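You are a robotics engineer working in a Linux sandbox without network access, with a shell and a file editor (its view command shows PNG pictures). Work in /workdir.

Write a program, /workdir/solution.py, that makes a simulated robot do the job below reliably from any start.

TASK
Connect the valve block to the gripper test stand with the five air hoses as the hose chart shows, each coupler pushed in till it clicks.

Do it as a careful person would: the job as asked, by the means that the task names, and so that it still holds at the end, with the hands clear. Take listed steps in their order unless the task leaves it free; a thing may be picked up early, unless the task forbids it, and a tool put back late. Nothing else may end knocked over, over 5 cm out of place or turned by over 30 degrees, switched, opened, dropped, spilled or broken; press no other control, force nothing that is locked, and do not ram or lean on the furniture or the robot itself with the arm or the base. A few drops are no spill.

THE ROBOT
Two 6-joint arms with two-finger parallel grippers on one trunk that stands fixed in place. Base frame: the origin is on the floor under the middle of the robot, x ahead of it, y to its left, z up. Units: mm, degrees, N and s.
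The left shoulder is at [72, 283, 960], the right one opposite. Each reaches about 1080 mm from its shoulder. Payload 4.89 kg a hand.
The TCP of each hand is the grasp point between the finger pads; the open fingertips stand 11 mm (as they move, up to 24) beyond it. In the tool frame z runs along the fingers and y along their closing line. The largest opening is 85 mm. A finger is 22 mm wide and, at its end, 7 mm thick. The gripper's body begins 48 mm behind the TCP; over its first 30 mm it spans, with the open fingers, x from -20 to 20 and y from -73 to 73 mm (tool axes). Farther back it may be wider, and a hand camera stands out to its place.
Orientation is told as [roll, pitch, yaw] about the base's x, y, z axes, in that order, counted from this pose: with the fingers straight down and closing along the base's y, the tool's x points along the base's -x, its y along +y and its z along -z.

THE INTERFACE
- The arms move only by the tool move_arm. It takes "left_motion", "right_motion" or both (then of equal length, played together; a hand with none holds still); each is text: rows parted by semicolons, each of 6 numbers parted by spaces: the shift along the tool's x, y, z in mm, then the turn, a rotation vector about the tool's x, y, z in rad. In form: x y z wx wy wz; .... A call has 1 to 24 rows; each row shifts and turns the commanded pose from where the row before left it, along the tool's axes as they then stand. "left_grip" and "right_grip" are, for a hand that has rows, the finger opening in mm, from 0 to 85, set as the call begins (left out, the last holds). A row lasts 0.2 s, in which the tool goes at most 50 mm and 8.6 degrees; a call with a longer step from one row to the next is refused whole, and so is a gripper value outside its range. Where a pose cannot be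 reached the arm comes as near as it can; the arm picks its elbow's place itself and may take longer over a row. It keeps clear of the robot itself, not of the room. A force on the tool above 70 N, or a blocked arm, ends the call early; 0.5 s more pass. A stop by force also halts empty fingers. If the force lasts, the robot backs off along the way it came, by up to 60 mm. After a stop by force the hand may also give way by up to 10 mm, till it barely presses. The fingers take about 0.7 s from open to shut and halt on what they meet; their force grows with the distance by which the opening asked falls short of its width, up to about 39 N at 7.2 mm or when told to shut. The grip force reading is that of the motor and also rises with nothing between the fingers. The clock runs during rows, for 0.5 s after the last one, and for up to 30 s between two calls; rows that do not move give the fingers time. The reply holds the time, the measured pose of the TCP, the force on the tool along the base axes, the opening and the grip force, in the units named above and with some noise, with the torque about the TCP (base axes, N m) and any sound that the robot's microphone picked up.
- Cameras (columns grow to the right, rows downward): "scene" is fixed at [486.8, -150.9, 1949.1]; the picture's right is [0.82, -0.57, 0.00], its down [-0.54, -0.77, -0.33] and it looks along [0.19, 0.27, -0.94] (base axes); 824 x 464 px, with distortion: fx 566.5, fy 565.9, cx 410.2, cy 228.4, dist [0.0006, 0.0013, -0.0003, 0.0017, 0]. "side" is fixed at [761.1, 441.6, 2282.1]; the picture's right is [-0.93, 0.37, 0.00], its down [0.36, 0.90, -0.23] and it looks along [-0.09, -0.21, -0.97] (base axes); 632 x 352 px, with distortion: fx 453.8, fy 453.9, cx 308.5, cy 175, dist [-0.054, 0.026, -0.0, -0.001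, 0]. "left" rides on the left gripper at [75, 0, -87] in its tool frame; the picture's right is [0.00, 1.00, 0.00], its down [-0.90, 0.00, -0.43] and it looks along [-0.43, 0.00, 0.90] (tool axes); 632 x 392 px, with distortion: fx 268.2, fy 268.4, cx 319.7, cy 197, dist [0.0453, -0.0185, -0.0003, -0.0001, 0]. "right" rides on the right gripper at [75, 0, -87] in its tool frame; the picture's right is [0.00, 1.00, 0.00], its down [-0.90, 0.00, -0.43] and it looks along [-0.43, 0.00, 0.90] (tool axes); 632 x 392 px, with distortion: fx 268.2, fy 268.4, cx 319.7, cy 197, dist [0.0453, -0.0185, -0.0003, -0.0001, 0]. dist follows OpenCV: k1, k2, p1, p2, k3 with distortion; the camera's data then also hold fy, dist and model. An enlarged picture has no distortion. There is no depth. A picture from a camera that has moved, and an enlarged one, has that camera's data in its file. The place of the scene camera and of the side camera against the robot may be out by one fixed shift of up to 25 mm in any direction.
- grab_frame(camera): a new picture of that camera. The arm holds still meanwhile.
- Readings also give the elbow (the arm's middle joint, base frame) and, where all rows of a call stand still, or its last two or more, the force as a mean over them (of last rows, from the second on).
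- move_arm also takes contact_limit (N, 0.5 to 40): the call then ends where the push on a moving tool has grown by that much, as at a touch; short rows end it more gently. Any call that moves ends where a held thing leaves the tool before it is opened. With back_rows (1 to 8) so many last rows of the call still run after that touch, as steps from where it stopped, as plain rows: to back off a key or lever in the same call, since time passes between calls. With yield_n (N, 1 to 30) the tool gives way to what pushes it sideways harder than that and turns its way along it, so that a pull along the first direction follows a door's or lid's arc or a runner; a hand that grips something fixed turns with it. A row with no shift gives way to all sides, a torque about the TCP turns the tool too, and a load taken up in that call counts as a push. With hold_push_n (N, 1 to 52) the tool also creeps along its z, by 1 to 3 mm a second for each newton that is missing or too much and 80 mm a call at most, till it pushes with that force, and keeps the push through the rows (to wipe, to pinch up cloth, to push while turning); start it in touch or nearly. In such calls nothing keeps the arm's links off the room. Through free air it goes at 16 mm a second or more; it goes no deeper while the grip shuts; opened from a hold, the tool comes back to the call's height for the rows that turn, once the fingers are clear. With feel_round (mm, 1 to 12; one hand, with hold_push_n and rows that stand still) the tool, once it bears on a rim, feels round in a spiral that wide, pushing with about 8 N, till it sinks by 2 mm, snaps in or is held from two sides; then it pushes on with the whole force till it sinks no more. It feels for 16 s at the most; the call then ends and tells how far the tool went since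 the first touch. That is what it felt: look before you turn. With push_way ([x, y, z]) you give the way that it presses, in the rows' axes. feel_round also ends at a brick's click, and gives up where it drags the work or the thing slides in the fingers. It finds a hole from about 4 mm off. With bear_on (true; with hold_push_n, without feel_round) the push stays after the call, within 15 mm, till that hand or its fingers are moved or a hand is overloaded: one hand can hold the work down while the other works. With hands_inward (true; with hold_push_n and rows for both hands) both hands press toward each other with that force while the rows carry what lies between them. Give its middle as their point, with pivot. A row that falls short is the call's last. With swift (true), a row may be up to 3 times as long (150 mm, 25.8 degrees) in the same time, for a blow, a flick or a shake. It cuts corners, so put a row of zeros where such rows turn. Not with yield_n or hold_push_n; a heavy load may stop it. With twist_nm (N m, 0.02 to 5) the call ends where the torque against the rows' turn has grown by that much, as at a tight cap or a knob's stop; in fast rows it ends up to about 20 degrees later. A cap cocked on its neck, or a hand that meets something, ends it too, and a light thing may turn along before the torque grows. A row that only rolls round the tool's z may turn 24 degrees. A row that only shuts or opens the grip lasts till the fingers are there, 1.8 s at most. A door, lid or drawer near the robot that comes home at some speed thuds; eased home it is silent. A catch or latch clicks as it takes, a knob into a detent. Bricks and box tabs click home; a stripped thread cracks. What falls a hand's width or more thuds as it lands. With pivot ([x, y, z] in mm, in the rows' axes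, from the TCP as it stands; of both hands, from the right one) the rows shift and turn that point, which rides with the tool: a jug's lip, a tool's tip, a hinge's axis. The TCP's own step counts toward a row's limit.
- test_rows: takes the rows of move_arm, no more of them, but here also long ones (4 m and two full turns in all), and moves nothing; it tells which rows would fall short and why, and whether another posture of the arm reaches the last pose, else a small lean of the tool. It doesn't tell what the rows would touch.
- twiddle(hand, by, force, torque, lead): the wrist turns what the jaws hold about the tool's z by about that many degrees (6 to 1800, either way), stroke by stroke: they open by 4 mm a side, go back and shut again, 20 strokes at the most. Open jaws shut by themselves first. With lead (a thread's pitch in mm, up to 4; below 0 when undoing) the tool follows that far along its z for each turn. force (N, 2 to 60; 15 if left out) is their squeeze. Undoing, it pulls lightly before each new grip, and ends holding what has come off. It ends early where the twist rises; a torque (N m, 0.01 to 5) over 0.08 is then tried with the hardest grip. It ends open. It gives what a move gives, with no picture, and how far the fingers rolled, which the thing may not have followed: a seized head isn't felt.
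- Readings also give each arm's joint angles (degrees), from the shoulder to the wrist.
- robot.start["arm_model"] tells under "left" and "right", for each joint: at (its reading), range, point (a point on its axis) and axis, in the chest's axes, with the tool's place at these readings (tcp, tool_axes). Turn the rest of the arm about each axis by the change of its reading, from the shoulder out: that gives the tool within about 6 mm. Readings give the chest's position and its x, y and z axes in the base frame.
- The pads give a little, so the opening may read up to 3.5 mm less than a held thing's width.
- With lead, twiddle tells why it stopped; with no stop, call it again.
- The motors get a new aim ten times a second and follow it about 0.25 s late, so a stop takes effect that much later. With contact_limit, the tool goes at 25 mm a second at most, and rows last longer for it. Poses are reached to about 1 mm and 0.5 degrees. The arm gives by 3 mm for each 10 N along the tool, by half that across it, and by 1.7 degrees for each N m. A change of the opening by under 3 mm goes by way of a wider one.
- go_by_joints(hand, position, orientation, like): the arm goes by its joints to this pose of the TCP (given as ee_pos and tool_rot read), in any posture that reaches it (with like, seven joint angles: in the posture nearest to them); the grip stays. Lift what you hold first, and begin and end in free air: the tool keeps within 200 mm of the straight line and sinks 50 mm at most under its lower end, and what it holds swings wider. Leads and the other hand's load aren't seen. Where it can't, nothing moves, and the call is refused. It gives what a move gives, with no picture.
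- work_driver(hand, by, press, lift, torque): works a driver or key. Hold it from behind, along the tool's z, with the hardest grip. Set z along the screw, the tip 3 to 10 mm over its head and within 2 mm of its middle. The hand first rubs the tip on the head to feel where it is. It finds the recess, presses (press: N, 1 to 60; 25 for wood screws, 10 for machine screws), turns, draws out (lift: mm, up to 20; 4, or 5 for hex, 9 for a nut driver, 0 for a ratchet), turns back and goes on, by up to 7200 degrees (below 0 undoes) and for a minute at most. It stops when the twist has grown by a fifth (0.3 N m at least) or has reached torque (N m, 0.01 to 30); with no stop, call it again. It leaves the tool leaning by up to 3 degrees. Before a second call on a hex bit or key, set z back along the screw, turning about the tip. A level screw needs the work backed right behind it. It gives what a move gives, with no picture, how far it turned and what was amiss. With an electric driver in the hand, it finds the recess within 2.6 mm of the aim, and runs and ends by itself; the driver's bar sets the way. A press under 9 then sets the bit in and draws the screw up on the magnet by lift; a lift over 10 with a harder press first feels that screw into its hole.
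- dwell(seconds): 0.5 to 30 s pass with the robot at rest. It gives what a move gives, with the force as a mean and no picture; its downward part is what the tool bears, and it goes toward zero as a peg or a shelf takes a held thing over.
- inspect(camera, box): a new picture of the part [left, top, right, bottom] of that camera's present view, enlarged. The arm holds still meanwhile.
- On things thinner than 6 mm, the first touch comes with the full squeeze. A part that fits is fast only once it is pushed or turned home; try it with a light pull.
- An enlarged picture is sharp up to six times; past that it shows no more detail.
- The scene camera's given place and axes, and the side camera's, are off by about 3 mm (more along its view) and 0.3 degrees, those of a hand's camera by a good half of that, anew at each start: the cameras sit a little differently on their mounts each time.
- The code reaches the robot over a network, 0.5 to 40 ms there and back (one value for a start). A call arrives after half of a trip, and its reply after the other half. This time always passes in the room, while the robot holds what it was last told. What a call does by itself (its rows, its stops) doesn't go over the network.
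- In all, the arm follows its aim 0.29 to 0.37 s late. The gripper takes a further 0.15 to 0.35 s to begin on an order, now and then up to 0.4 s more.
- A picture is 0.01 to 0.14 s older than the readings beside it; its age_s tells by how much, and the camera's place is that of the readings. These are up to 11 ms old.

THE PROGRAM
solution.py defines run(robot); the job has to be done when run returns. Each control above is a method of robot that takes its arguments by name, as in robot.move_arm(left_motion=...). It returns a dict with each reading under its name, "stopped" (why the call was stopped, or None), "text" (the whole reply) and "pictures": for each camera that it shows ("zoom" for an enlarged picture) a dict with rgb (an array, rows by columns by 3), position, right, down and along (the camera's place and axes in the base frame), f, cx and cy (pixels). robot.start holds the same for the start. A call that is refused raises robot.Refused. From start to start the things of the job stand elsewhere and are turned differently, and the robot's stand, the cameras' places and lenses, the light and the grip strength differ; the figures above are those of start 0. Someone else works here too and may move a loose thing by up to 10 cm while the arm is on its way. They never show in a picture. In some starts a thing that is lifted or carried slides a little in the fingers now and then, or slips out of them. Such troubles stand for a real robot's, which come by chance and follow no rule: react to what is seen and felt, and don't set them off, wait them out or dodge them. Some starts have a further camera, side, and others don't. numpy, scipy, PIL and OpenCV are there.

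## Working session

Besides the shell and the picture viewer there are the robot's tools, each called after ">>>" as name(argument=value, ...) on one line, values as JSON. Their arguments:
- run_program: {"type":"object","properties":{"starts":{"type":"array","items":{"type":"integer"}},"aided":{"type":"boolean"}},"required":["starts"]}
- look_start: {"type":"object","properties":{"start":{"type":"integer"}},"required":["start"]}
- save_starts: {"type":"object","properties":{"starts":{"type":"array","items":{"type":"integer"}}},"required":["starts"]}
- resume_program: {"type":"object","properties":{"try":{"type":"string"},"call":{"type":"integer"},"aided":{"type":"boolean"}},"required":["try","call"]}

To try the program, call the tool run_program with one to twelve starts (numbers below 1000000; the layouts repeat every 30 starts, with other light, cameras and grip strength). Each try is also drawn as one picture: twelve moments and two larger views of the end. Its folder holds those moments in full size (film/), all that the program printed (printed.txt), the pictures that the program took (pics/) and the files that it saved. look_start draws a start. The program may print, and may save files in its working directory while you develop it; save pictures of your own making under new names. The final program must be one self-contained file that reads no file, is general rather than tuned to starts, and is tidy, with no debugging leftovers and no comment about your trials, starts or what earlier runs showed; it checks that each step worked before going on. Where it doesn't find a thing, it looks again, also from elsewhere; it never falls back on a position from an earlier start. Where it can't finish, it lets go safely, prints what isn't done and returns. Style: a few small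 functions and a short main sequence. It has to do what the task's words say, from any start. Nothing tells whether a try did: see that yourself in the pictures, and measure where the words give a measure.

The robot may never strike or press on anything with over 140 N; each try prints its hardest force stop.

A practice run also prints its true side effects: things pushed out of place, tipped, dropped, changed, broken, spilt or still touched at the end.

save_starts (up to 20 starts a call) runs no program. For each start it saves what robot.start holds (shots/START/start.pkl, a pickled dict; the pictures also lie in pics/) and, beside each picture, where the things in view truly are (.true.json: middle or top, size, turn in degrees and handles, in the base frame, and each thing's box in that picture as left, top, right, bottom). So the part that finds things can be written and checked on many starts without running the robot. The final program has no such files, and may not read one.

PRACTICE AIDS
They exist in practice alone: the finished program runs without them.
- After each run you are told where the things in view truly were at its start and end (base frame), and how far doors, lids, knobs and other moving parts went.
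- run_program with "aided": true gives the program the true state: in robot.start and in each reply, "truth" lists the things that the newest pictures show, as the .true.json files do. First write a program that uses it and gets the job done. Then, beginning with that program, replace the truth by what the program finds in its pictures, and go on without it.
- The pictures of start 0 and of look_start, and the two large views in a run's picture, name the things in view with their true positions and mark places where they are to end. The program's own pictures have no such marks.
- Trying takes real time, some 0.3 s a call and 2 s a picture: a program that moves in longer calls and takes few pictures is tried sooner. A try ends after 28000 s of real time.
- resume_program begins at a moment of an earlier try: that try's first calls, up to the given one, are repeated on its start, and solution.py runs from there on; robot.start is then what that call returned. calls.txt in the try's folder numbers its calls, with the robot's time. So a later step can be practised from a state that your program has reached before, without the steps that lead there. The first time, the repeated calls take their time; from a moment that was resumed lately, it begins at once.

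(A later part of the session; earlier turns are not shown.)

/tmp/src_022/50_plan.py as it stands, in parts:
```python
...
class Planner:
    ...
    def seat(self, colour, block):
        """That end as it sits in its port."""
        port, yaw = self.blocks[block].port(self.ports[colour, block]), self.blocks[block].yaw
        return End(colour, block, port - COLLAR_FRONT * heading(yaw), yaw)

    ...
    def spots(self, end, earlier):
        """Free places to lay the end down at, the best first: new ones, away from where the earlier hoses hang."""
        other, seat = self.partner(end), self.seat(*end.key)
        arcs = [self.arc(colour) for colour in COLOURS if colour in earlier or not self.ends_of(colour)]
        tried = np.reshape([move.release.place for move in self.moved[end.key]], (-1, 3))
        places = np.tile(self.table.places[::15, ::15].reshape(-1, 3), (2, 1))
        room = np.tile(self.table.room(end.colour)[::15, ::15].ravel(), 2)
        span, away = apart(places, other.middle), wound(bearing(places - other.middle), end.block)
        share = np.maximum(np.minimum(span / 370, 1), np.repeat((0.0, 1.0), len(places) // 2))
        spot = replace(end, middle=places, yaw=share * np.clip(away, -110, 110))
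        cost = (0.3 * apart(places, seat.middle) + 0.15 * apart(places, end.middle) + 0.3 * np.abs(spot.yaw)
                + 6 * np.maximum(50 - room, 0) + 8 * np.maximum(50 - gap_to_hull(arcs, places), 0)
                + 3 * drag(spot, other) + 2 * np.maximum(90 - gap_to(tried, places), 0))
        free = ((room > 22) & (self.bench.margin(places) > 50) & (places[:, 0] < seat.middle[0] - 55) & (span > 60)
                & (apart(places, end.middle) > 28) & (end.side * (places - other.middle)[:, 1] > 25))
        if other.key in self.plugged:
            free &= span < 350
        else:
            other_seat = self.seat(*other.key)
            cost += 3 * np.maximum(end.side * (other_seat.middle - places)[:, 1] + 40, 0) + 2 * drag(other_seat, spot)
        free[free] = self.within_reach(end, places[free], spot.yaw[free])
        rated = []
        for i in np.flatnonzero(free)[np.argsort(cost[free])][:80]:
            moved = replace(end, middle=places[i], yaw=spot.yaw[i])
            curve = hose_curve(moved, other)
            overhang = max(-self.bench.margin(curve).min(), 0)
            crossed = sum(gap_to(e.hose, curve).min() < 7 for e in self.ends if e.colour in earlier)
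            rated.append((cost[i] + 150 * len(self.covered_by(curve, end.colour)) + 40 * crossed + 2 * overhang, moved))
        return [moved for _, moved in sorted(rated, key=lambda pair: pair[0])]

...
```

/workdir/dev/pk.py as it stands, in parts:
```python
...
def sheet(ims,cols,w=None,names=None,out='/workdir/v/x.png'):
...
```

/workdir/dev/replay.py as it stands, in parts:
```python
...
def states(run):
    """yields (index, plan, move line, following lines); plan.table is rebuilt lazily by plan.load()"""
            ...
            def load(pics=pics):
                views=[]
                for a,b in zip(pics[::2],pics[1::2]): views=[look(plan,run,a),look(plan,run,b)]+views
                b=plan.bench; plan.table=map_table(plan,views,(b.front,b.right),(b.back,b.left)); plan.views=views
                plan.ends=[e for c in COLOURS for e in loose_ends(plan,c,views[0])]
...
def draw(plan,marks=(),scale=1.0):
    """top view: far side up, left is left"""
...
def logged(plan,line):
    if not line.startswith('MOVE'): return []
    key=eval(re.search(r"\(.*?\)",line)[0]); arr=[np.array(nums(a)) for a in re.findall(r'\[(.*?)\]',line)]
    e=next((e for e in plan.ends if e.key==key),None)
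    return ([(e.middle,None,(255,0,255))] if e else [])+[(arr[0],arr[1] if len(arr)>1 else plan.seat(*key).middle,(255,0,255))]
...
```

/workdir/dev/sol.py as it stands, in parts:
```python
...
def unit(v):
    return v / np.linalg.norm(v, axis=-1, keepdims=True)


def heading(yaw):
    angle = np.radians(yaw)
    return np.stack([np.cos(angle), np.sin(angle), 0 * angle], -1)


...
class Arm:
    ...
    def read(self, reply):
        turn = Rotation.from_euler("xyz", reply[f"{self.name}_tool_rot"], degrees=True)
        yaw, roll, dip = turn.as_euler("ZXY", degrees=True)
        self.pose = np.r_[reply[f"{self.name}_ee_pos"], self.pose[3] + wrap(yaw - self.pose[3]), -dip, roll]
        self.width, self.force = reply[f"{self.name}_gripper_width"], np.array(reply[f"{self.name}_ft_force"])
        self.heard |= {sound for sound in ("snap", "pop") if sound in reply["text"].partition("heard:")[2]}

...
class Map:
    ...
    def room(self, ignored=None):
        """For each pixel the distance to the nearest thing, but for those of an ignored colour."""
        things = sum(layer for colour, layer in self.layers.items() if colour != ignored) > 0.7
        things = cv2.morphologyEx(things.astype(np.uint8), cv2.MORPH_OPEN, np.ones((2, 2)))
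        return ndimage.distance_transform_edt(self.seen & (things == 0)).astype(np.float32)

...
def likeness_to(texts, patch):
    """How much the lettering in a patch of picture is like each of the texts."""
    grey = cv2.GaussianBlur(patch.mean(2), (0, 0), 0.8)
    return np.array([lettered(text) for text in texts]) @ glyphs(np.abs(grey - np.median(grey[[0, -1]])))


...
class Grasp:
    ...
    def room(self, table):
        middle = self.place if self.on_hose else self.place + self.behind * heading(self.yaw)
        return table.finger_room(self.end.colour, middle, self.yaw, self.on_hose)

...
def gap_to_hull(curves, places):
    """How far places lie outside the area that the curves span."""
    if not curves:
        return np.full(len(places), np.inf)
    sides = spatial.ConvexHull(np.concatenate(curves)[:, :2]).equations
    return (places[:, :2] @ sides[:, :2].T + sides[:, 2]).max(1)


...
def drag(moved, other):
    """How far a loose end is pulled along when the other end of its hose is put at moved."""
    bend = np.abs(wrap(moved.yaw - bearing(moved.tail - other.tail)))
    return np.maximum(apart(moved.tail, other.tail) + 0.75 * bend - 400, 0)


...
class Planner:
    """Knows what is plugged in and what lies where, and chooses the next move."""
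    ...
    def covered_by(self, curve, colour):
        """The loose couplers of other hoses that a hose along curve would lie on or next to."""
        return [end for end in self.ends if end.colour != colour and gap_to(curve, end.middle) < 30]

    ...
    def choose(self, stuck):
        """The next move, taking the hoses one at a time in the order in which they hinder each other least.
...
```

```bash
cd /workdir; cat > dev/t_lab3.py <<'E'
import sys,glob,itertools,pickle,os,functools
sys.path.insert(0,'/workdir/dev')
import numpy as np, cv2
import sol as S
from sol import unit
P=np.array(list(itertools.permutations(range(5))))
data=[pickle.load(open(f,'rb')) for f in sorted(glob.glob('/tmp/pat_*.pk'))]
def ev(name):
    let=functools.lru_cache(None)(S_lettered); S.lettered=let
    out=[[] for _ in range(4)]
    for got in data:
        L=[S.likeness_to(*g) for g in got]
        Ms=[np.reshape(L[:10],(5,2,5)).mean(1),np.reshape(L[10:20],(5,2,5)).mean(1),np.array(L[20::2]),np.array(L[21::2])]
        for o,M,t in zip(out,Ms,[range(5),range(5),range(5),[1,0,3,4,2]]):
            s=M[np.arange(5),P].sum(1); right=M[np.arange(5),list(t)]; k=[i for i,p in enumerate(P) if list(p)==list(t)][0]
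            o.append((s[k]-np.delete(s,k).max(),right.min(),right.mean()))
    print(name,*[np.min(o,0).round(2) for o in out])
S_lettered=S.lettered
ev('now')
for asp in (0.6,0.7,0.8,1.0):
  for cen in (0,1):
    def glyphs(ink):
        marks = ink > 0.5 * np.percentile(ink, 98)
        left, top, width, height = cv2.boundingRect(marks.astype(np.uint8))
        mid=np.nonzero(marks)[1].mean() if cen and width<asp*height else left+width/2
        cut=cv2.getRectSubPix(ink,(max(width,int(asp*height))+1,height+1),(float(mid),top+height/2))
        small = cv2.resize(cut, (48, 16), interpolation=cv2.INTER_AREA)
        small = cv2.GaussianBlur(small, (0, 0), 0.8)
        return unit((small - small.mean()).ravel() + 1e-6)
    S.glyphs=glyphs; ev(f'{asp} {cen}')
E
time python dev/t_lab3.py
```

```text
now [0.27 0.05 0.68] [1.19 0.51 0.81] [0.51 0.7  0.81] [0.87 0.54 0.64]
0.6 0 [0.33 0.16 0.7 ] [1.19 0.51 0.81] [0.4  0.69 0.78] [0.87 0.54 0.64]
0.6 1 [0.69 0.57 0.78] [1.19 0.51 0.81] [0.49 0.66 0.78] [0.87 0.54 0.64]
0.7 0 [0.43 0.22 0.71] [1.19 0.51 0.81] [0.36 0.56 0.67] [0.87 0.54 0.64]
0.7 1 [0.63 0.65 0.77] [1.19 0.51 0.81] [0.31 0.55 0.68] [0.87 0.54 0.64]
0.8 0 [0.37 0.3  0.75] [1.19 0.51 0.81] [0.29 0.62 0.71] [0.87 0.54 0.64]
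0.8 1 [0.66 0.76 0.86] [1.19 0.51 0.81] [0.32 0.62 0.76] [0.87 0.54 0.64]
1.0 0 [0.32 0.39 0.8 ] [1.19 0.51 0.81] [0.26 0.72 0.78] [0.87 0.54 0.64]
1.0 1 [0.51 0.79 0.89] [1.19 0.51 0.81] [0.27 0.73 0.82] [0.87 0.54 0.64]
real	0m11.767s
user	0m11.549s
sys	0m0.246s
```

```bash
cd /workdir; sed -i '/^ev(.now.)/,$d' dev/t_lab3.py; cat >> dev/t_lab3.py <<'E'
for k in (3.5,4,4.5):
  for sg in (0.8,1.2):
    def glyphs(ink):
        marks = np.argwhere(ink > 0.5 * np.percentile(ink, 98))[:, ::-1]
        cut=cv2.getRectSubPix(ink,(k*marks.std(0)+2).astype(int).tolist(),marks.mean(0).tolist())
        small = cv2.resize(cut, (48, 16), interpolation=cv2.INTER_AREA)
        small = cv2.GaussianBlur(small, (0, 0), sg)
        return unit((small - small.mean()).ravel() + 1e-6)
    S.glyphs=glyphs; ev(f'mom {k} {sg}')
for asp in (0.5,0.55,0.6,0.65):
    def glyphs(ink):
        marks = ink > 0.5 * np.percentile(ink, 98)
        left, top, width, height = cv2.boundingRect(marks.astype(np.uint8))
        cut=cv2.getRectSubPix(ink,(max(width,int(asp*height))+1,height+1),(np.nonzero(marks)[1].mean(),top+height/2))
        small = cv2.resize(cut, (48, 16), interpolation=cv2.INTER_AREA)
        small = cv2.GaussianBlur(small, (0, 0), 0.8)
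        return unit((small - small.mean()).ravel() + 1e-6)
    S.glyphs=glyphs; ev(f'{asp} always')
E
time python dev/t_lab3.py
```

```text
mom 3.5 0.8 [0.74 0.58 0.81] [1.   0.54 0.8 ] [0.81 0.73 0.83] [0.83 0.55 0.69]
mom 3.5 1.2 [0.77 0.64 0.83] [1.13 0.58 0.83] [0.77 0.74 0.84] [0.93 0.6  0.71]
mom 4 0.8 [0.55 0.61 0.84] [0.7  0.68 0.87] [0.54 0.77 0.86] [0.54 0.73 0.79]
mom 4 1.2 [0.55 0.67 0.86] [0.66 0.74 0.9 ] [0.53 0.79 0.88] [0.48 0.79 0.83]
mom 4.5 0.8 [0.43 0.66 0.87] [0.5  0.75 0.9 ] [0.35 0.79 0.88] [0.35 0.82 0.86]
mom 4.5 1.2 [0.38 0.7  0.89] [0.41 0.8  0.93] [0.33 0.81 0.9 ] [0.26 0.86 0.89]
0.5 always [0.77 0.63 0.82] [1.14 0.51 0.78] [0.71 0.74 0.85] [1.01 0.51 0.67]
0.55 always [0.79 0.66 0.83] [1.14 0.51 0.78] [0.75 0.75 0.84] [1.01 0.51 0.67]
0.6 always [0.79 0.68 0.83] [1.14 0.51 0.78] [0.64 0.76 0.82] [1.01 0.51 0.67]
0.65 always [0.79 0.72 0.84] [1.14 0.51 0.78] [0.53 0.66 0.79] [1.01 0.51 0.67]
real	0m12.409s
user	0m12.216s
sys	0m0.250s
```

```bash
cd /workdir; python - <<'E'
p='src/35_chart.py'; s=open(p).read()
a=s.index('    marks = ink > 0.5'); b=s.index('    return unit((small')
s=s[:a]+'''    marks = np.argwhere(ink >= 0.5 * np.percentile(ink, 98))[:, ::-1]
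    cut = cv2.getRectSubPix(ink, (3.5 * marks.std(0) + 2).astype(int).tolist(), marks.mean(0).tolist())
    small = cv2.GaussianBlur(cv2.resize(cut, (48, 16), interpolation=cv2.INTER_AREA), (0, 0), 1.2)
'''+s[b:]
open(p,'w').write(s)
E
./mk.sh; python dev/sm.py 023; python dev/sm.py 022; cat dev/rechoose.py; python dev/replay.py 3 620 023_start161:0,1,2,3,4,5,6,7,8,9,10,11
```

```text
023_start151  B0s K0P1P R0P1P B0r0P1P Y0s'1h1P0r0P G1s0P1P | {} | seated 10 0.81 OK
023_start152  B0s K0P1P R0P1P B0Po1P Y0s1P0P G1s0P1P | {} | seated 10 0.75 OK
023_start153  B0s K0P1P R0P1P B0s1P0P Y0s1P0P G1s0P1P | {} | seated 10 0.77 OK
023_start154  B0s'!0r' K0P1P R0P1P B1P'o0P Y0s1P0P G1s0P1P | {'the fingers met something': 1} | seated 10 0.79 OK
023_start155  R1s B0s K0P1P R0P1P B1P0P Y0s1P0P G1s0P1P | {} | seated 10 0.77 OK
023_start156  K1P0P B0s0r R0P1P B0Po1P Y0s1h1h1P0P G1s0P1P | {} | seated 10 0.79 OK
023_start157  R0s B0s K0P1P R0P1P Y0s1P0P B1h'1P0P G1s0P1P | {} | seated 10 0.79 OK
023_start161  B0s Y0r B1s K1s0P1P R0h0s B0h'0h0r!1sc R1h Y0s1P0P R1s B0s1r!1h1P0P R0h0P1r1P G1s0P1P | {'the fingers met something': 2} | seated 10 0.8 OK
023_start162  B0s K0P1P G1s R0P1P B1P0P Y0s1h1P0P G0P1P | {} | seated 10 0.74 OK
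023_start163  B1s K0P1P B0s R0P1P Y0s'1Po0P B1r!1h'1P0Po G1s0P1P | {'it does not lie as expected': 1} | seated 10 0.75 OK
023_start166  R1s B0s K0P1P R0P1h1r1h1P B0r0P1P Y0s1h1P0P G1s0P1P | {} | seated 10 0.77 OK
023_start167  B0s K0P1P!1r!1h'1P R0r0P1P B1P0P Y0s1P0P G1s0P1P | {'it does not lie as expected': 2} | seated 10 0.78 OK
022_start150  B0s1s' K0P1P R1s1r0P1P B1P0P Y0h0s'1h1Po0P G1h!1h1s0P1Pf | {'it does not lie as expected': 1} | seated 10 0.8 OK
022_start158  B0r K0P1P R0P1P Y0s B1s Y1P'0P B0P1h1P G1h1s0P1P | {} | seated 10 0.75 OK
022_start159  B1s0s K0P B1r K1P R0P1P B1r1h Y0s'1h B1Po0P Y0h'1P0P G1s0P1P | {} | seated 10 0.75 OK
022_start160  B0s K0P1P R0P1P Y0s1P0P B1P0P G1h1s0P1P | {} | seated 10 0.73 OK
022_start164  R1s B1s K0P1r1P B0s R0s B1P0Po R0P1Po Y0s1Po0P G1h1s0P1P | {} | seated 10 0.74 OK
022_start165  K0P1P Y0h'0h'0s1s1P'0P R1s0r(slip)!0P!0h0P1P B0s1P0P G1s0P1Po | {'it slipped out of the fingers': 1, 'it does not lie as expected': 1} | seated 10 0.79 OK
022_start170  B1s K1P0r0P B0s0r R0P1P B1P0Po Y0s1h1P0P G1h1r0P1P | {} | seated 10 0.78 OK
022_start172  B1s'!1r'(slip)!1h K1r'0P1P B0s0r(slip)! R0P1P B0h0P1r1P Y0s1h1P0P G1s0P1P | {'the fingers met something': 1, 'it slipped out of the fingers': 2} | seated 10 0.79 OK
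022_start174  B0s K0P1P R0P1Pf B1P0P Y0s1h1r1P'0P G1h1s0Pf1P | {} | seated 10 0.79 OK
022_start175  B0s K0P1P R0P1Po B0P1rc1r(slip)!1h1P Y0h0s1h1P0r0P G1s0P1Po | {'it slipped out of the fingers': 1} | seated 10 0.72 OK
022_start176  R1s K1r0P R1s!1r K1P B1s R0s B0P1r1P R1r Y0s' R1r Y1s1P'0P G1s R0P1r1r1r1Poo G0P1P | {'it does not lie as expected': 1} | seated 10 0.76 OK
022_start179  K1r0P1P R0s B1h1r R0P1P B0P1r!_1h1r!1r1r!1h1P Y0s1P0P G1s0P1P | {'the fingers shut to 10.1 mm': 1, 'it slipped out of the fingers': 1, 'it does not lie as expected': 1} | seated 10 0.8 OK
# rechoose.py cols width run:k,k  -- the present planner's choice (cyan) against the logged one (magenta)
import sys; sys.path.insert(0,'dev')
from replay import *
ims,names=[],[]
for spec in sys.argv[3:]:
    run,ks=spec.split(':'); ks=[int(k) for k in ks.split(',')]
    for k,plan,line,rest in states(run):
        if k in ks:
            plan.load(); t=time.time(); m=plan.choose(0)
            if not m: m=plan.choose(1)
            marks=logged(plan,line); txt='none'
            if m:
                g,r=m.grasp,m.release; c=(0,170,190); to=r.place if r else plan.seat(*g.end.key).middle
                marks+=[(g.end.middle,None,c),(g.place,to,c)]+([(to,to+30*heading(r.yaw),(0,0,0))] if r else [])
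                txt=f"{g.end.key} {g.arm.name} {'P' if not r else 'h' if g.on_hose else 'r' if g.raised else 's'} p{g.pitch} sk{g.skew} h{m.height:.0f} {'CROWD'*plan.crowding}"
            ims.append(draw(plan,marks)); names.append(f'{run[-2:]}:{k} {txt}'); print(names[-1],plan.order,round(time.time()-t,1))
        if k>=max(ks): break
pk.sheet(ims,int(sys.argv[1]),int(sys.argv[2]),names)
['61:0', '61:1', '61:2', '61:3', '61:4', '61:5', '61:6', '61:7', '61:8', '61:9', '61:10', '61:11']
```

View /workdir/v/x.png

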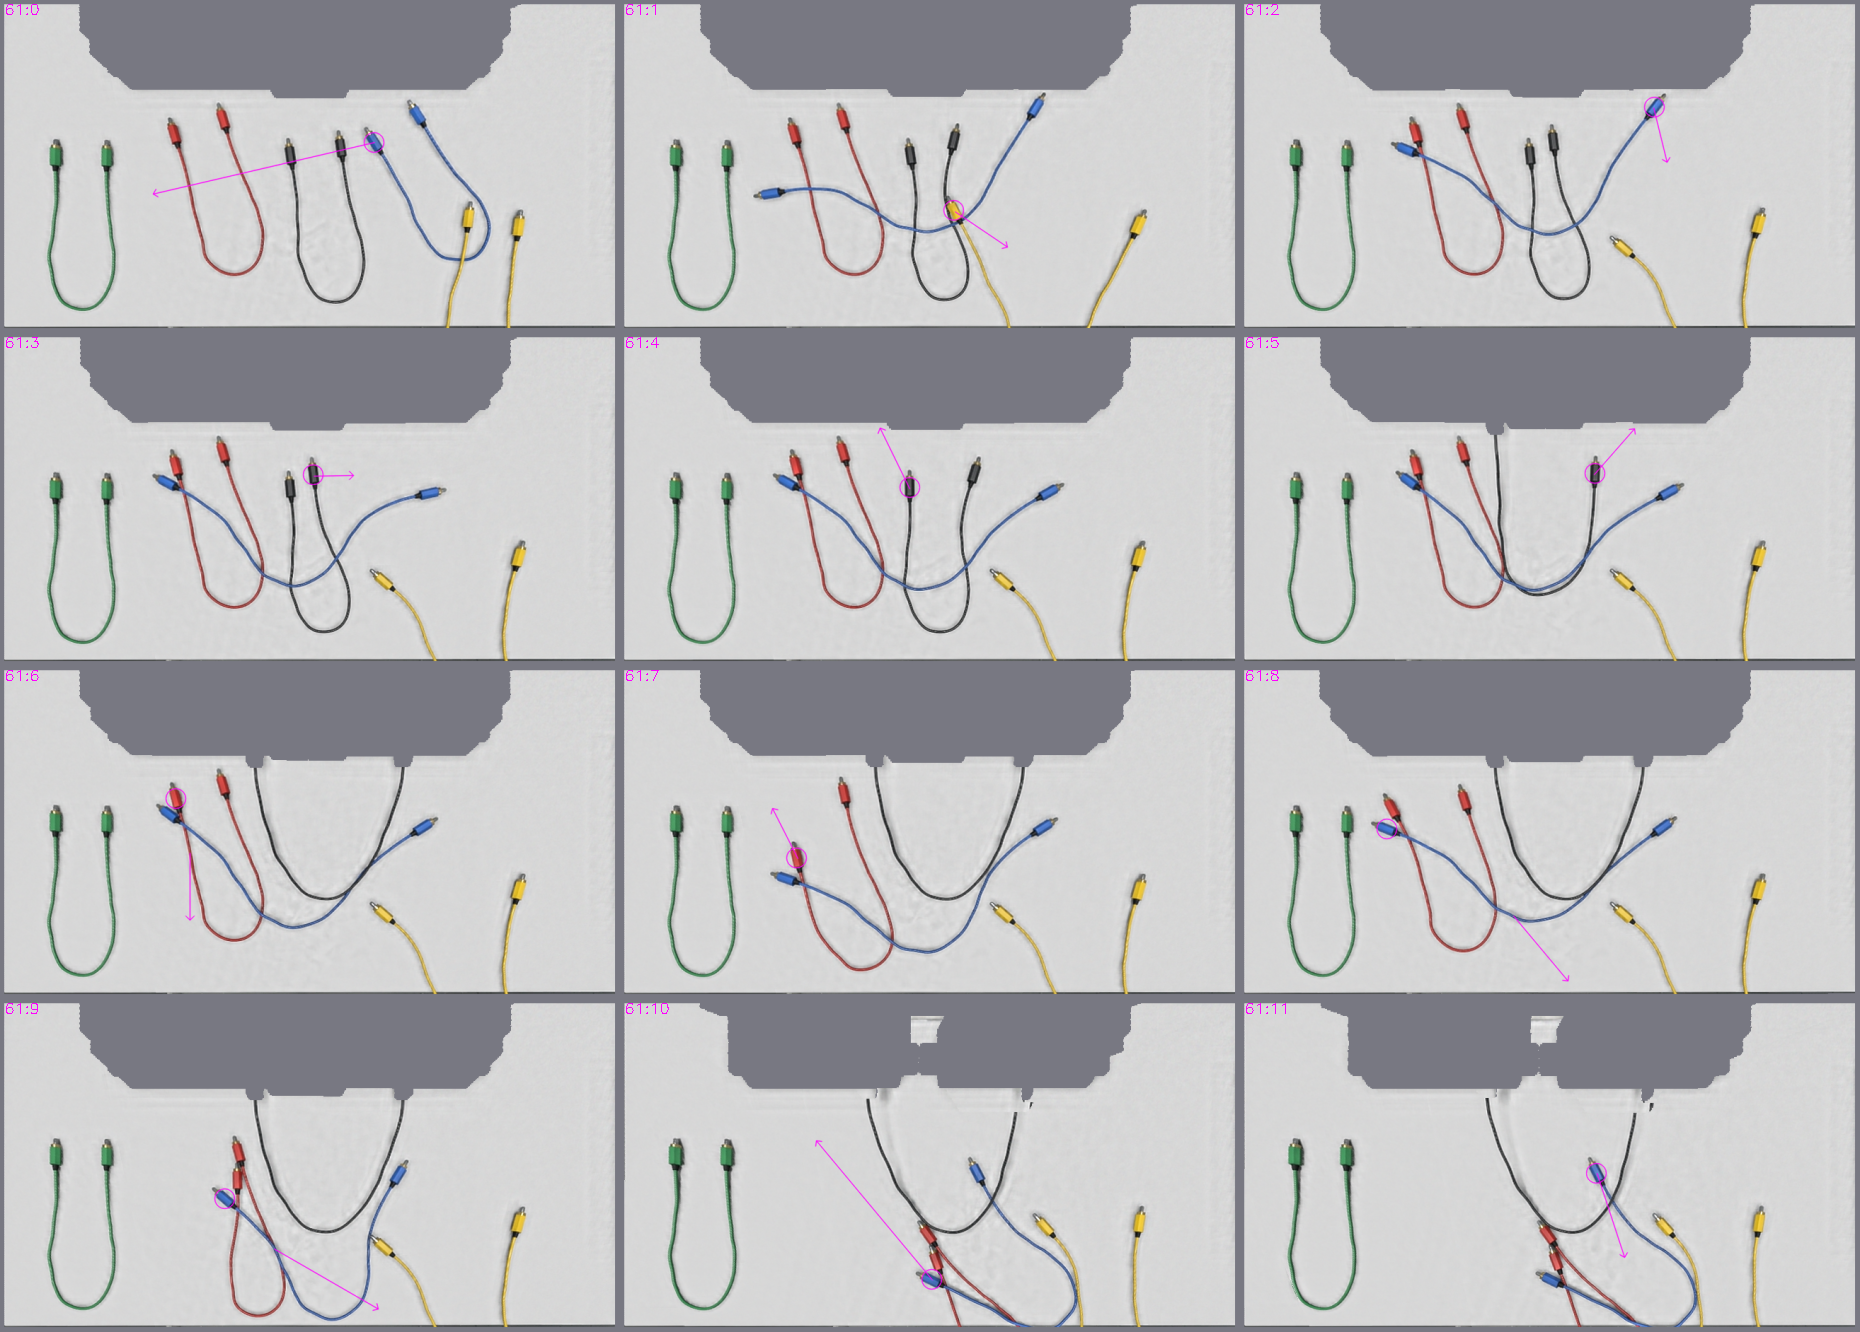

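```bash
cd /workdir; sed -i 's/ + 40 \* crossed + 2 \* overhang, moved))/ + 120 * crossed + 2 * overhang, moved))/' src/50_plan.py; grep -n "crossed" src/50_plan.py; ./mk.sh; time python dev/rechoose.py 4 470 023_start161:0 022_start174:0 023_start166:1 023_start167:0 023_start151:0 023_start152:0 023_start153:0 023_start155:1 023_start157:1 023_start162:0 022_start150:0 022_start160:0 022_start175:0 022_start159:1 023_start163:0 022_start164:1
```

```text
288:            crossed = sum(gap_to(e.hose, curve).min() < 7 for e in self.ends if e.colour in earlier)
289:            rated.append((cost[i] + 150 * len(self.covered_by(curve, end.colour)) + 120 * crossed + 2 * overhang, moved))
61:0 ('blue', 0) left s p0 sk0 h64  ('black', 'red', 'blue', 'yellow', 'green') 0.8
74:0 ('blue', 0) left s p0 sk0 h64  ('black', 'red', 'blue', 'yellow', 'green') 0.5
66:1 ('blue', 0) left s p0 sk0 h64  ('black', 'red', 'blue', 'yellow', 'green') 0.5
67:0 ('blue', 0) left s p0 sk0 h64  ('black', 'red', 'blue', 'yellow', 'green') 0.5
51:0 ('blue', 0) left s p0 sk0 h64  ('black', 'red', 'blue', 'yellow', 'green') 0.6
52:0 ('blue', 0) left s p0 sk0 h64  ('black', 'red', 'blue', 'yellow', 'green') 0.5
53:0 ('blue', 0) left s p0 sk0 h64  ('black', 'red', 'blue', 'yellow', 'green') 0.5
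55:1 ('blue', 0) left s p0 sk0 h64  ('black', 'red', 'blue', 'yellow', 'green') 0.5
57:1 ('blue', 0) left s p0 sk0 h64  ('black', 'red', 'blue', 'yellow', 'green') 0.4
62:0 ('blue', 0) left s p0 sk0 h64  ('black', 'red', 'blue', 'yellow', 'green') 0.7
50:0 ('blue', 0) left s p0 sk0 h64  ('black', 'red', 'blue', 'yellow', 'green') 0.4
60:0 ('blue', 0) left s p0 sk0 h64  ('black', 'red', 'blue', 'yellow', 'green') 0.5
75:0 ('blue', 0) left s p0 sk0 h64  ('black', 'red', 'blue', 'yellow', 'green') 0.5
59:1 ('blue', 0) left s p0 sk0 h64  ('black', 'red', 'blue', 'yellow', 'green') 0.5
63:0 ('blue', 1) left s p0 sk0 h64  ('black', 'red', 'blue', 'yellow', 'green') 0.5
64:1 ('blue', 1) left s p10 sk0 h64  ('black', 'blue', 'red', 'yellow', 'green') 0.3
real	1m28.727s
user	1m20.276s
sys	0m6.760s
```

View /workdir/v/x.png

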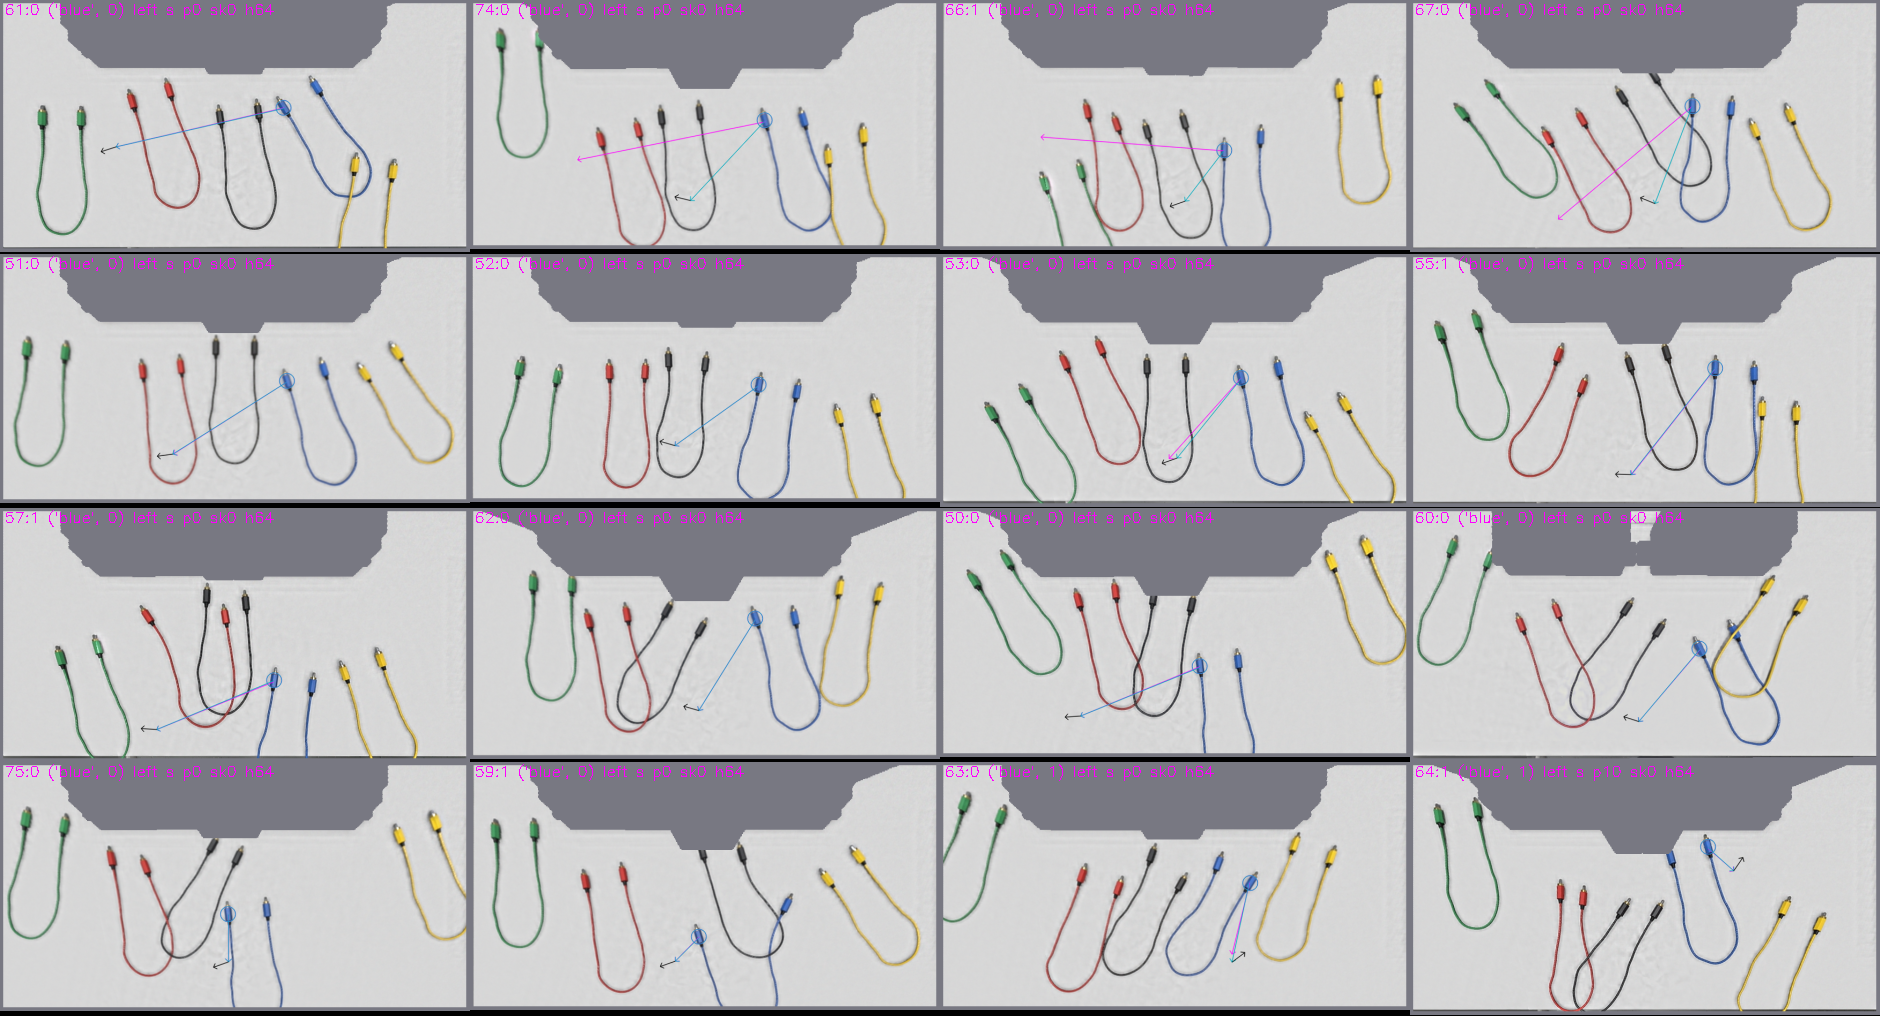

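```bash
cd /workdir; cat > /tmp/x.py <<'E'
import sys; sys.path.insert(0,'dev')
from replay import *
import sol as S, inspect, textwrap
src=textwrap.dedent(inspect.getsource(S.Planner.spots)).replace("rated.append((cost[i] +","print(places[i][:2].round(), round(spot.yaw[i]), 'cost',round(cost[i]),'room',round(room[i]),'hull',round(gap_to_hull(arcs,places[[i]])[0]),'drag',round(drag(spot,other)[i]),'cov',len(self.covered_by(curve,end.colour)),'cr',crossed,'over',round(overhang));rated.append((cost[i] +")
exec(src,S.__dict__); S.Planner.spots=S.spots
for k,plan,line,rest in states('023_start161'):
    plan.load(); print(line, plan.bench.front); m=plan.choose(0); break
E
python /tmp/x.py | head -60
```

```text
MOVE 0 ('blue', 0) left [761.6  67.8 866.5] 32 behind 2.0 0 0 0 raised 0 to (array([689. , 380.5, 866.5]), 107, 64.0) black red blue yellow green  493.41535428836255
[688. 382.] 107 cost 123 room 51 hull 50 drag 0 cov 0 cr 4 over 0
[688. 382.] 107 cost 123 room 51 hull 50 drag 0 cov 0 cr 4 over 0
[673. 382.] 109 cost 129 room 53 hull 62 drag 0 cov 0 cr 4 over 0
[673. 382.] 109 cost 129 room 53 hull 62 drag 0 cov 0 cr 4 over 0
[658. 382.] 110 cost 134 room 56 hull 75 drag 0 cov 0 cr 4 over 0
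[658. 382.] 110 cost 134 room 56 hull 75 drag 0 cov 0 cr 4 over 0
[643. 382.] 110 cost 140 room 58 hull 87 drag 0 cov 0 cr 4 over 0
[643. 382.] 110 cost 140 room 58 hull 87 drag 0 cov 0 cr 4 over 0
[703. 397.] 104 cost 140 room 48 hull 49 drag 0 cov 1 cr 4 over 0
[703. 397.] 104 cost 140 room 48 hull 49 drag 0 cov 1 cr 4 over 0
[628. 367.] 110 cost 144 room 50 hull 93 drag 0 cov 0 cr 4 over 0
[628. 367.] 110 cost 144 room 50 hull 93 drag 0 cov 0 cr 4 over 0
[688. 397.] 106 cost 145 room 47 hull 60 drag 0 cov 0 cr 4 over 0
[688. 397.] 106 cost 145 room 47 hull 60 drag 0 cov 0 cr 4 over 0
[628. 382.] 110 cost 145 room 56 hull 100 drag 0 cov 0 cr 4 over 0
[628. 382.] 110 cost 145 room 56 hull 100 drag 0 cov 0 cr 4 over 0
[613. 367.] 110 cost 148 room 54 hull 107 drag 0 cov 0 cr 4 over 0
[613. 367.] 110 cost 148 room 54 hull 107 drag 0 cov 0 cr 4 over 0
[598. 367.] 110 cost 153 room 56 hull 121 drag 0 cov 0 cr 4 over 0
[598. 367.] 110 cost 153 room 56 hull 121 drag 0 cov 0 cr 4 over 0
[673. 397.] 108 cost 154 room 46 hull 72 drag 0 cov 0 cr 4 over 0
[673. 397.] 108 cost 154 room 46 hull 72 drag 0 cov 0 cr 4 over 0
[613. 382.] 110 cost 161 room 54 hull 114 drag 4 cov 0 cr 4 over 0
[613. 382.] 110 cost 161 room 54 hull 114 drag 4 cov 0 cr 4 over 0
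[643. 367.] 110 cost 164 room 46 hull 80 drag 0 cov 0 cr 4 over 0
[643. 367.] 110 cost 164 room 46 hull 80 drag 0 cov 0 cr 4 over 0
[658. 397.] 110 cost 170 room 45 hull 83 drag 1 cov 0 cr 4 over 0
[658. 397.] 110 cost 170 room 45 hull 83 drag 1 cov 0 cr 4 over 0
[553. 337.] 110 cost 173 room 51 hull 150 drag 2 cov 0 cr 4 over 0
[553. 337.] 110 cost 173 room 51 hull 150 drag 2 cov 0 cr 4 over 0
[568. 352.] 110 cost 175 room 53 hull 142 drag 4 cov 0 cr 4 over 0
[568. 352.] 110 cost 175 room 53 hull 142 drag 4 cov 0 cr 4 over 0
[583. 367.] 110 cost 180 room 60 hull 134 drag 7 cov 0 cr 4 over 0
[583. 367.] 110 cost 180 room 60 hull 134 drag 7 cov 0 cr 4 over 0
[658. 367.] 110 cost 181 room 42 hull 67 drag 0 cov 0 cr 4 over 0
[658. 367.] 110 cost 181 room 42 hull 67 drag 0 cov 0 cr 4 over 0
[583. 352.] 110 cost 183 room 46 hull 128 drag 0 cov 0 cr 4 over 0
[583. 352.] 110 cost 183 room 46 hull 128 drag 0 cov 0 cr 4 over 0
[598. 382.] 110 cost 190 room 54 hull 127 drag 11 cov 0 cr 4 over 0
[598. 382.] 110 cost 190 room 54 hull 127 drag 11 cov 0 cr 4 over 0
[673. 367.] 110 cost 195 room 39 hull 54 drag 0 cov 0 cr 4 over 0
[673. 367.] 110 cost 195 room 39 hull 54 drag 0 cov 0 cr 4 over 0
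[643. 397.] 110 cost 196 room 43 hull 96 drag 4 cov 0 cr 4 over 0
[643. 397.] 110 cost 196 room 43 hull 96 drag 4 cov 0 cr 4 over 0
[598. 352.] 110 cost 204 room 41 hull 115 drag 0 cov 0 cr 4 over 0
[598. 352.] 110 cost 204 room 41 hull 115 drag 0 cov 0 cr 4 over 0
[553. 352.] 110 cost 209 room 52 hull 156 drag 14 cov 0 cr 4 over 0
[553. 352.] 110 cost 209 room 52 hull 156 drag 14 cov 0 cr 4 over 0
[613. 352.] 110 cost 211 room 39 hull 101 drag 0 cov 0 cr 4 over 0
[613. 352.] 110 cost 211 room 39 hull 101 drag 0 cov 0 cr 4 over 0
[568. 367.] 110 cost 213 room 66 hull 148 drag 16 cov 0 cr 4 over 0
[568. 367.] 110 cost 213 room 66 hull 148 drag 16 cov 0 cr 4 over 0
[568. 337.] 110 cost 215 room 41 hull 136 drag 0 cov 0 cr 4 over 0
[568. 337.] 110 cost 215 room 41 hull 136 drag 0 cov 0 cr 4 over 0
[553. 322.] 110 cost 219 room 41 hull 144 drag 0 cov 0 cr 4 over 0
[553. 322.] 110 cost 219 room 41 hull 144 drag 0 cov 0 cr 4 over 0
[583. 382.] 110 cost 220 room 54 hull 140 drag 20 cov 0 cr 4 over 0
[583. 382.] 110 cost 220 room 54 hull 140 drag 20 cov 0 cr 4 over 0
[553. 217.] 96 cost 221 room 40 hull 103 drag 0 cov 1 cr 2 over 0
```

```bash
cd /workdir; python - <<'E'
p='src/50_plan.py'; s=open(p).read()
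s=s.replace("rated.append((cost[i] + 150 * len(self.covered_by(curve, end.colour)) + 120 * crossed + 2 * overhang, moved))","rated.append((cost[i] + 150 * (len(self.covered_by(curve, end.colour)) + crossed) + 2 * overhang, moved))")
open(p,'w').write(s)
E
./mk.sh; cat dev/replay.py; cat > dev/diffchoose.py <<'E'
# diffchoose.py out runs... -- shift moves where the present planner differs from the logged one
import sys; sys.path.insert(0,'dev')
from replay import *
import re
ims,names=[],[]
for run in sys.argv[2:]:
    for k,plan,line,rest in states(run):
        if 'to None' in line or 'behind 2.0' not in line or 'crowding' in line: continue
        plan.load(); m=plan.choose(0)
        was=np.array(re.findall(r'-?\d+\.?\d*',line.split('array(')[1])[:2],float)
        if m and m.release and np.linalg.norm(m.release.place[:2]-was)<35: continue
        marks=logged(plan,line); txt='none'
        if m:
            g,r=m.grasp,m.release; c=(0,170,190); to=r.place if r else plan.seat(*g.end.key).middle
            marks+=[(g.end.middle,None,c),(g.place,to,c)]+([(to,to+30*heading(r.yaw),(0,0,0))] if r else [])
            txt=f"{g.end.key} {g.arm.name} {'P' if not r else 'h' if g.on_hose else 'r' if g.raised else 's'}"
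        ims.append(draw(plan,marks)); names.append(f'{run[-2:]}:{k} {txt}'); print(names[-1],plan.order,flush=True)
pk.sheet(ims,4,470,names,sys.argv[1])
E
(cd /workdir; python dev/diffchoose.py v/a.png $(ls runs | grep ^022) > /tmp/a.txt & python dev/diffchoose.py v/b.png $(ls runs | grep ^023) > /tmp/b.txt; wait); cat /tmp/a.txt /tmp/b.txt
```

```text
# rebuilds the planner's state at each survey of a run
import sys,re,glob; sys.path.insert(0,'dev')
from t_seat import *
sol.log=lambda *a:None
def states(run):
    """yields (index, plan, move line, following lines); plan.table is rebuilt lazily by plan.load()"""
    plan=setup(run); L=open(f'runs/{run}/log.txt').read().split('\n'); pics=[]; k=0; key=None
    for i,l in enumerate(L):
        m=re.match(r'  \[\d+\] picture (\d+) \w+ \[(0|302), 0,',l)
        if m: pics.append(int(m[1]))
        if l.startswith('MOVE'): key=eval(re.search(r"\(.*?\)",l)[0])
        if 'heard' in l and 'snap' in l.partition('heard')[2] and l.startswith('  ['): plan.plugged.add(key)
        if l.startswith('   seated'):
            m=re.search(r"(\(.*?\)) (-?[\d.]+)",l)
            if float(m[2])<.55: plan.plugged.discard(eval(m[1]))
        if l.startswith('ENDS'):
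            def load(pics=pics):
                views=[]
                for a,b in zip(pics[::2],pics[1::2]): views=[look(plan,run,a),look(plan,run,b)]+views
                b=plan.bench; plan.table=map_table(plan,views,(b.front,b.right),(b.back,b.left)); plan.views=views
                plan.ends=[e for c in COLOURS for e in loose_ends(plan,c,views[0])]
            plan.load=load; plan.pics=pics; j=next((j for j in range(i+1,len(L)) if L[j].startswith('ENDS')),len(L))
            yield k,plan,L[i+1],L[i+2:j]; k+=1; pics=[]
def nums(s): return [float(x) for x in re.findall(r'-?\d+\.?\d*',s)]
def draw(plan,marks=(),scale=1.0):
    """top view: far side up, left is left"""
    t=plan.table; im=np.clip(t.shades*215,0,255).astype(np.uint8); im[~t.seen]=(120,120,130)
    im=cv2.resize(np.ascontiguousarray(im[::-1,::-1]),None,fx=scale,fy=scale); H,W=t.seen.shape
    px=lambda p:(int((W-1-(p[1]-t.origin[1]))*scale),int((H-1-(p[0]-t.origin[0]))*scale))
    for a,b,c in marks:
        if b is None: cv2.circle(im,px(a),int(14*scale),c,1,cv2.LINE_AA)
        else: cv2.arrowedLine(im,px(a),px(b),c,1,cv2.LINE_AA,tipLength=8/max(8,np.linalg.norm((np.array(a)-b)[:2])))
    return im
def logged(plan,line):
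    if not line.startswith('MOVE'): return []
    key=eval(re.search(r"\(.*?\)",line)[0]); arr=[np.array(nums(a)) for a in re.findall(r'\[(.*?)\]',line)]
    e=next((e for e in plan.ends if e.key==key),None)
    return ([(e.middle,None,(255,0,255))] if e else [])+[(arr[0],arr[1] if len(arr)>1 else plan.seat(*key).middle,(255,0,255))]
if __name__=='__main__':
    # replay.py cols width run:k,k | run:h (first pull of each series)
    ims,names=[],[]
    for spec in sys.argv[3:]:
        run,ks=spec.split(':'); prev=None
        for k,plan,line,rest in states(run):
            pull=line.startswith('MOVE') and 'behind 2.0' not in line; key=line.startswith('MOVE') and re.search(r"\(.*?\)",line)[0]
            if (ks=='h' and pull and prev!=key) or str(k) in ks.split(','):
                plan.load(); ims.append(draw(plan,logged(plan,line))); names.append(f'{run[-2:]}:{k}')
            prev=pull and key
            if k>70: break
    pk.sheet(ims,int(sys.argv[1]),int(sys.argv[2]),names); print(names)
50:5 ('red', 1) left r ('red', 'blue', 'yellow', 'green')
58:5 ('blue', 1) left r ('blue', 'yellow', 'green')
59:7 ('blue', 1) right r ('blue', 'yellow', 'green')
65:14 ('blue', 0) left s ('blue', 'green')
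70:5 ('blue', 0) left r ('red', 'blue', 'yellow', 'green')
72:3 ('blue', 1) left s ('black', 'red', 'blue', 'yellow', 'green')
72:6 ('red', 0) left P ('red', 'blue', 'yellow', 'green')
72:7 ('blue', 0) left r ('red', 'blue', 'yellow', 'green')
74:0 ('blue', 0) left s ('black', 'red', 'blue', 'yellow', 'green')
76:9 ('red', 1) left s ('blue', 'red', 'yellow', 'green')
76:11 ('red', 1) left r ('red', 'yellow', 'green')
76:13 ('red', 1) left r ('red', 'yellow', 'green')
79:12 ('blue', 1) left r ('blue', 'yellow', 'green')
79:13 ('blue', 1) left r ('blue', 'yellow', 'green')
79:14 ('blue', 1) left r ('blue', 'yellow', 'green')
56:3 ('red', 0) left P ('red', 'blue', 'yellow', 'green')
61:0 ('blue', 0) left s ('black', 'red', 'blue', 'yellow', 'green')
61:11 ('blue', 0) left r ('blue', 'yellow', 'red', 'green')
61:18 ('blue', 1) left r ('blue', 'red', 'green')
63:6 ('yellow', 0) right s ('yellow', 'blue', 'green')
66:1 ('blue', 0) left s ('black', 'red', 'blue', 'yellow', 'green')
66:6 ('red', 1) left r ('red', 'blue', 'yellow', 'green')
66:9 ('blue', 0) left r ('blue', 'yellow', 'green')
67:0 ('blue', 0) left s ('black', 'red', 'blue', 'yellow', 'green')
67:3 ('black', 1) left P ('black', 'red', 'blue', 'yellow', 'green')
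```

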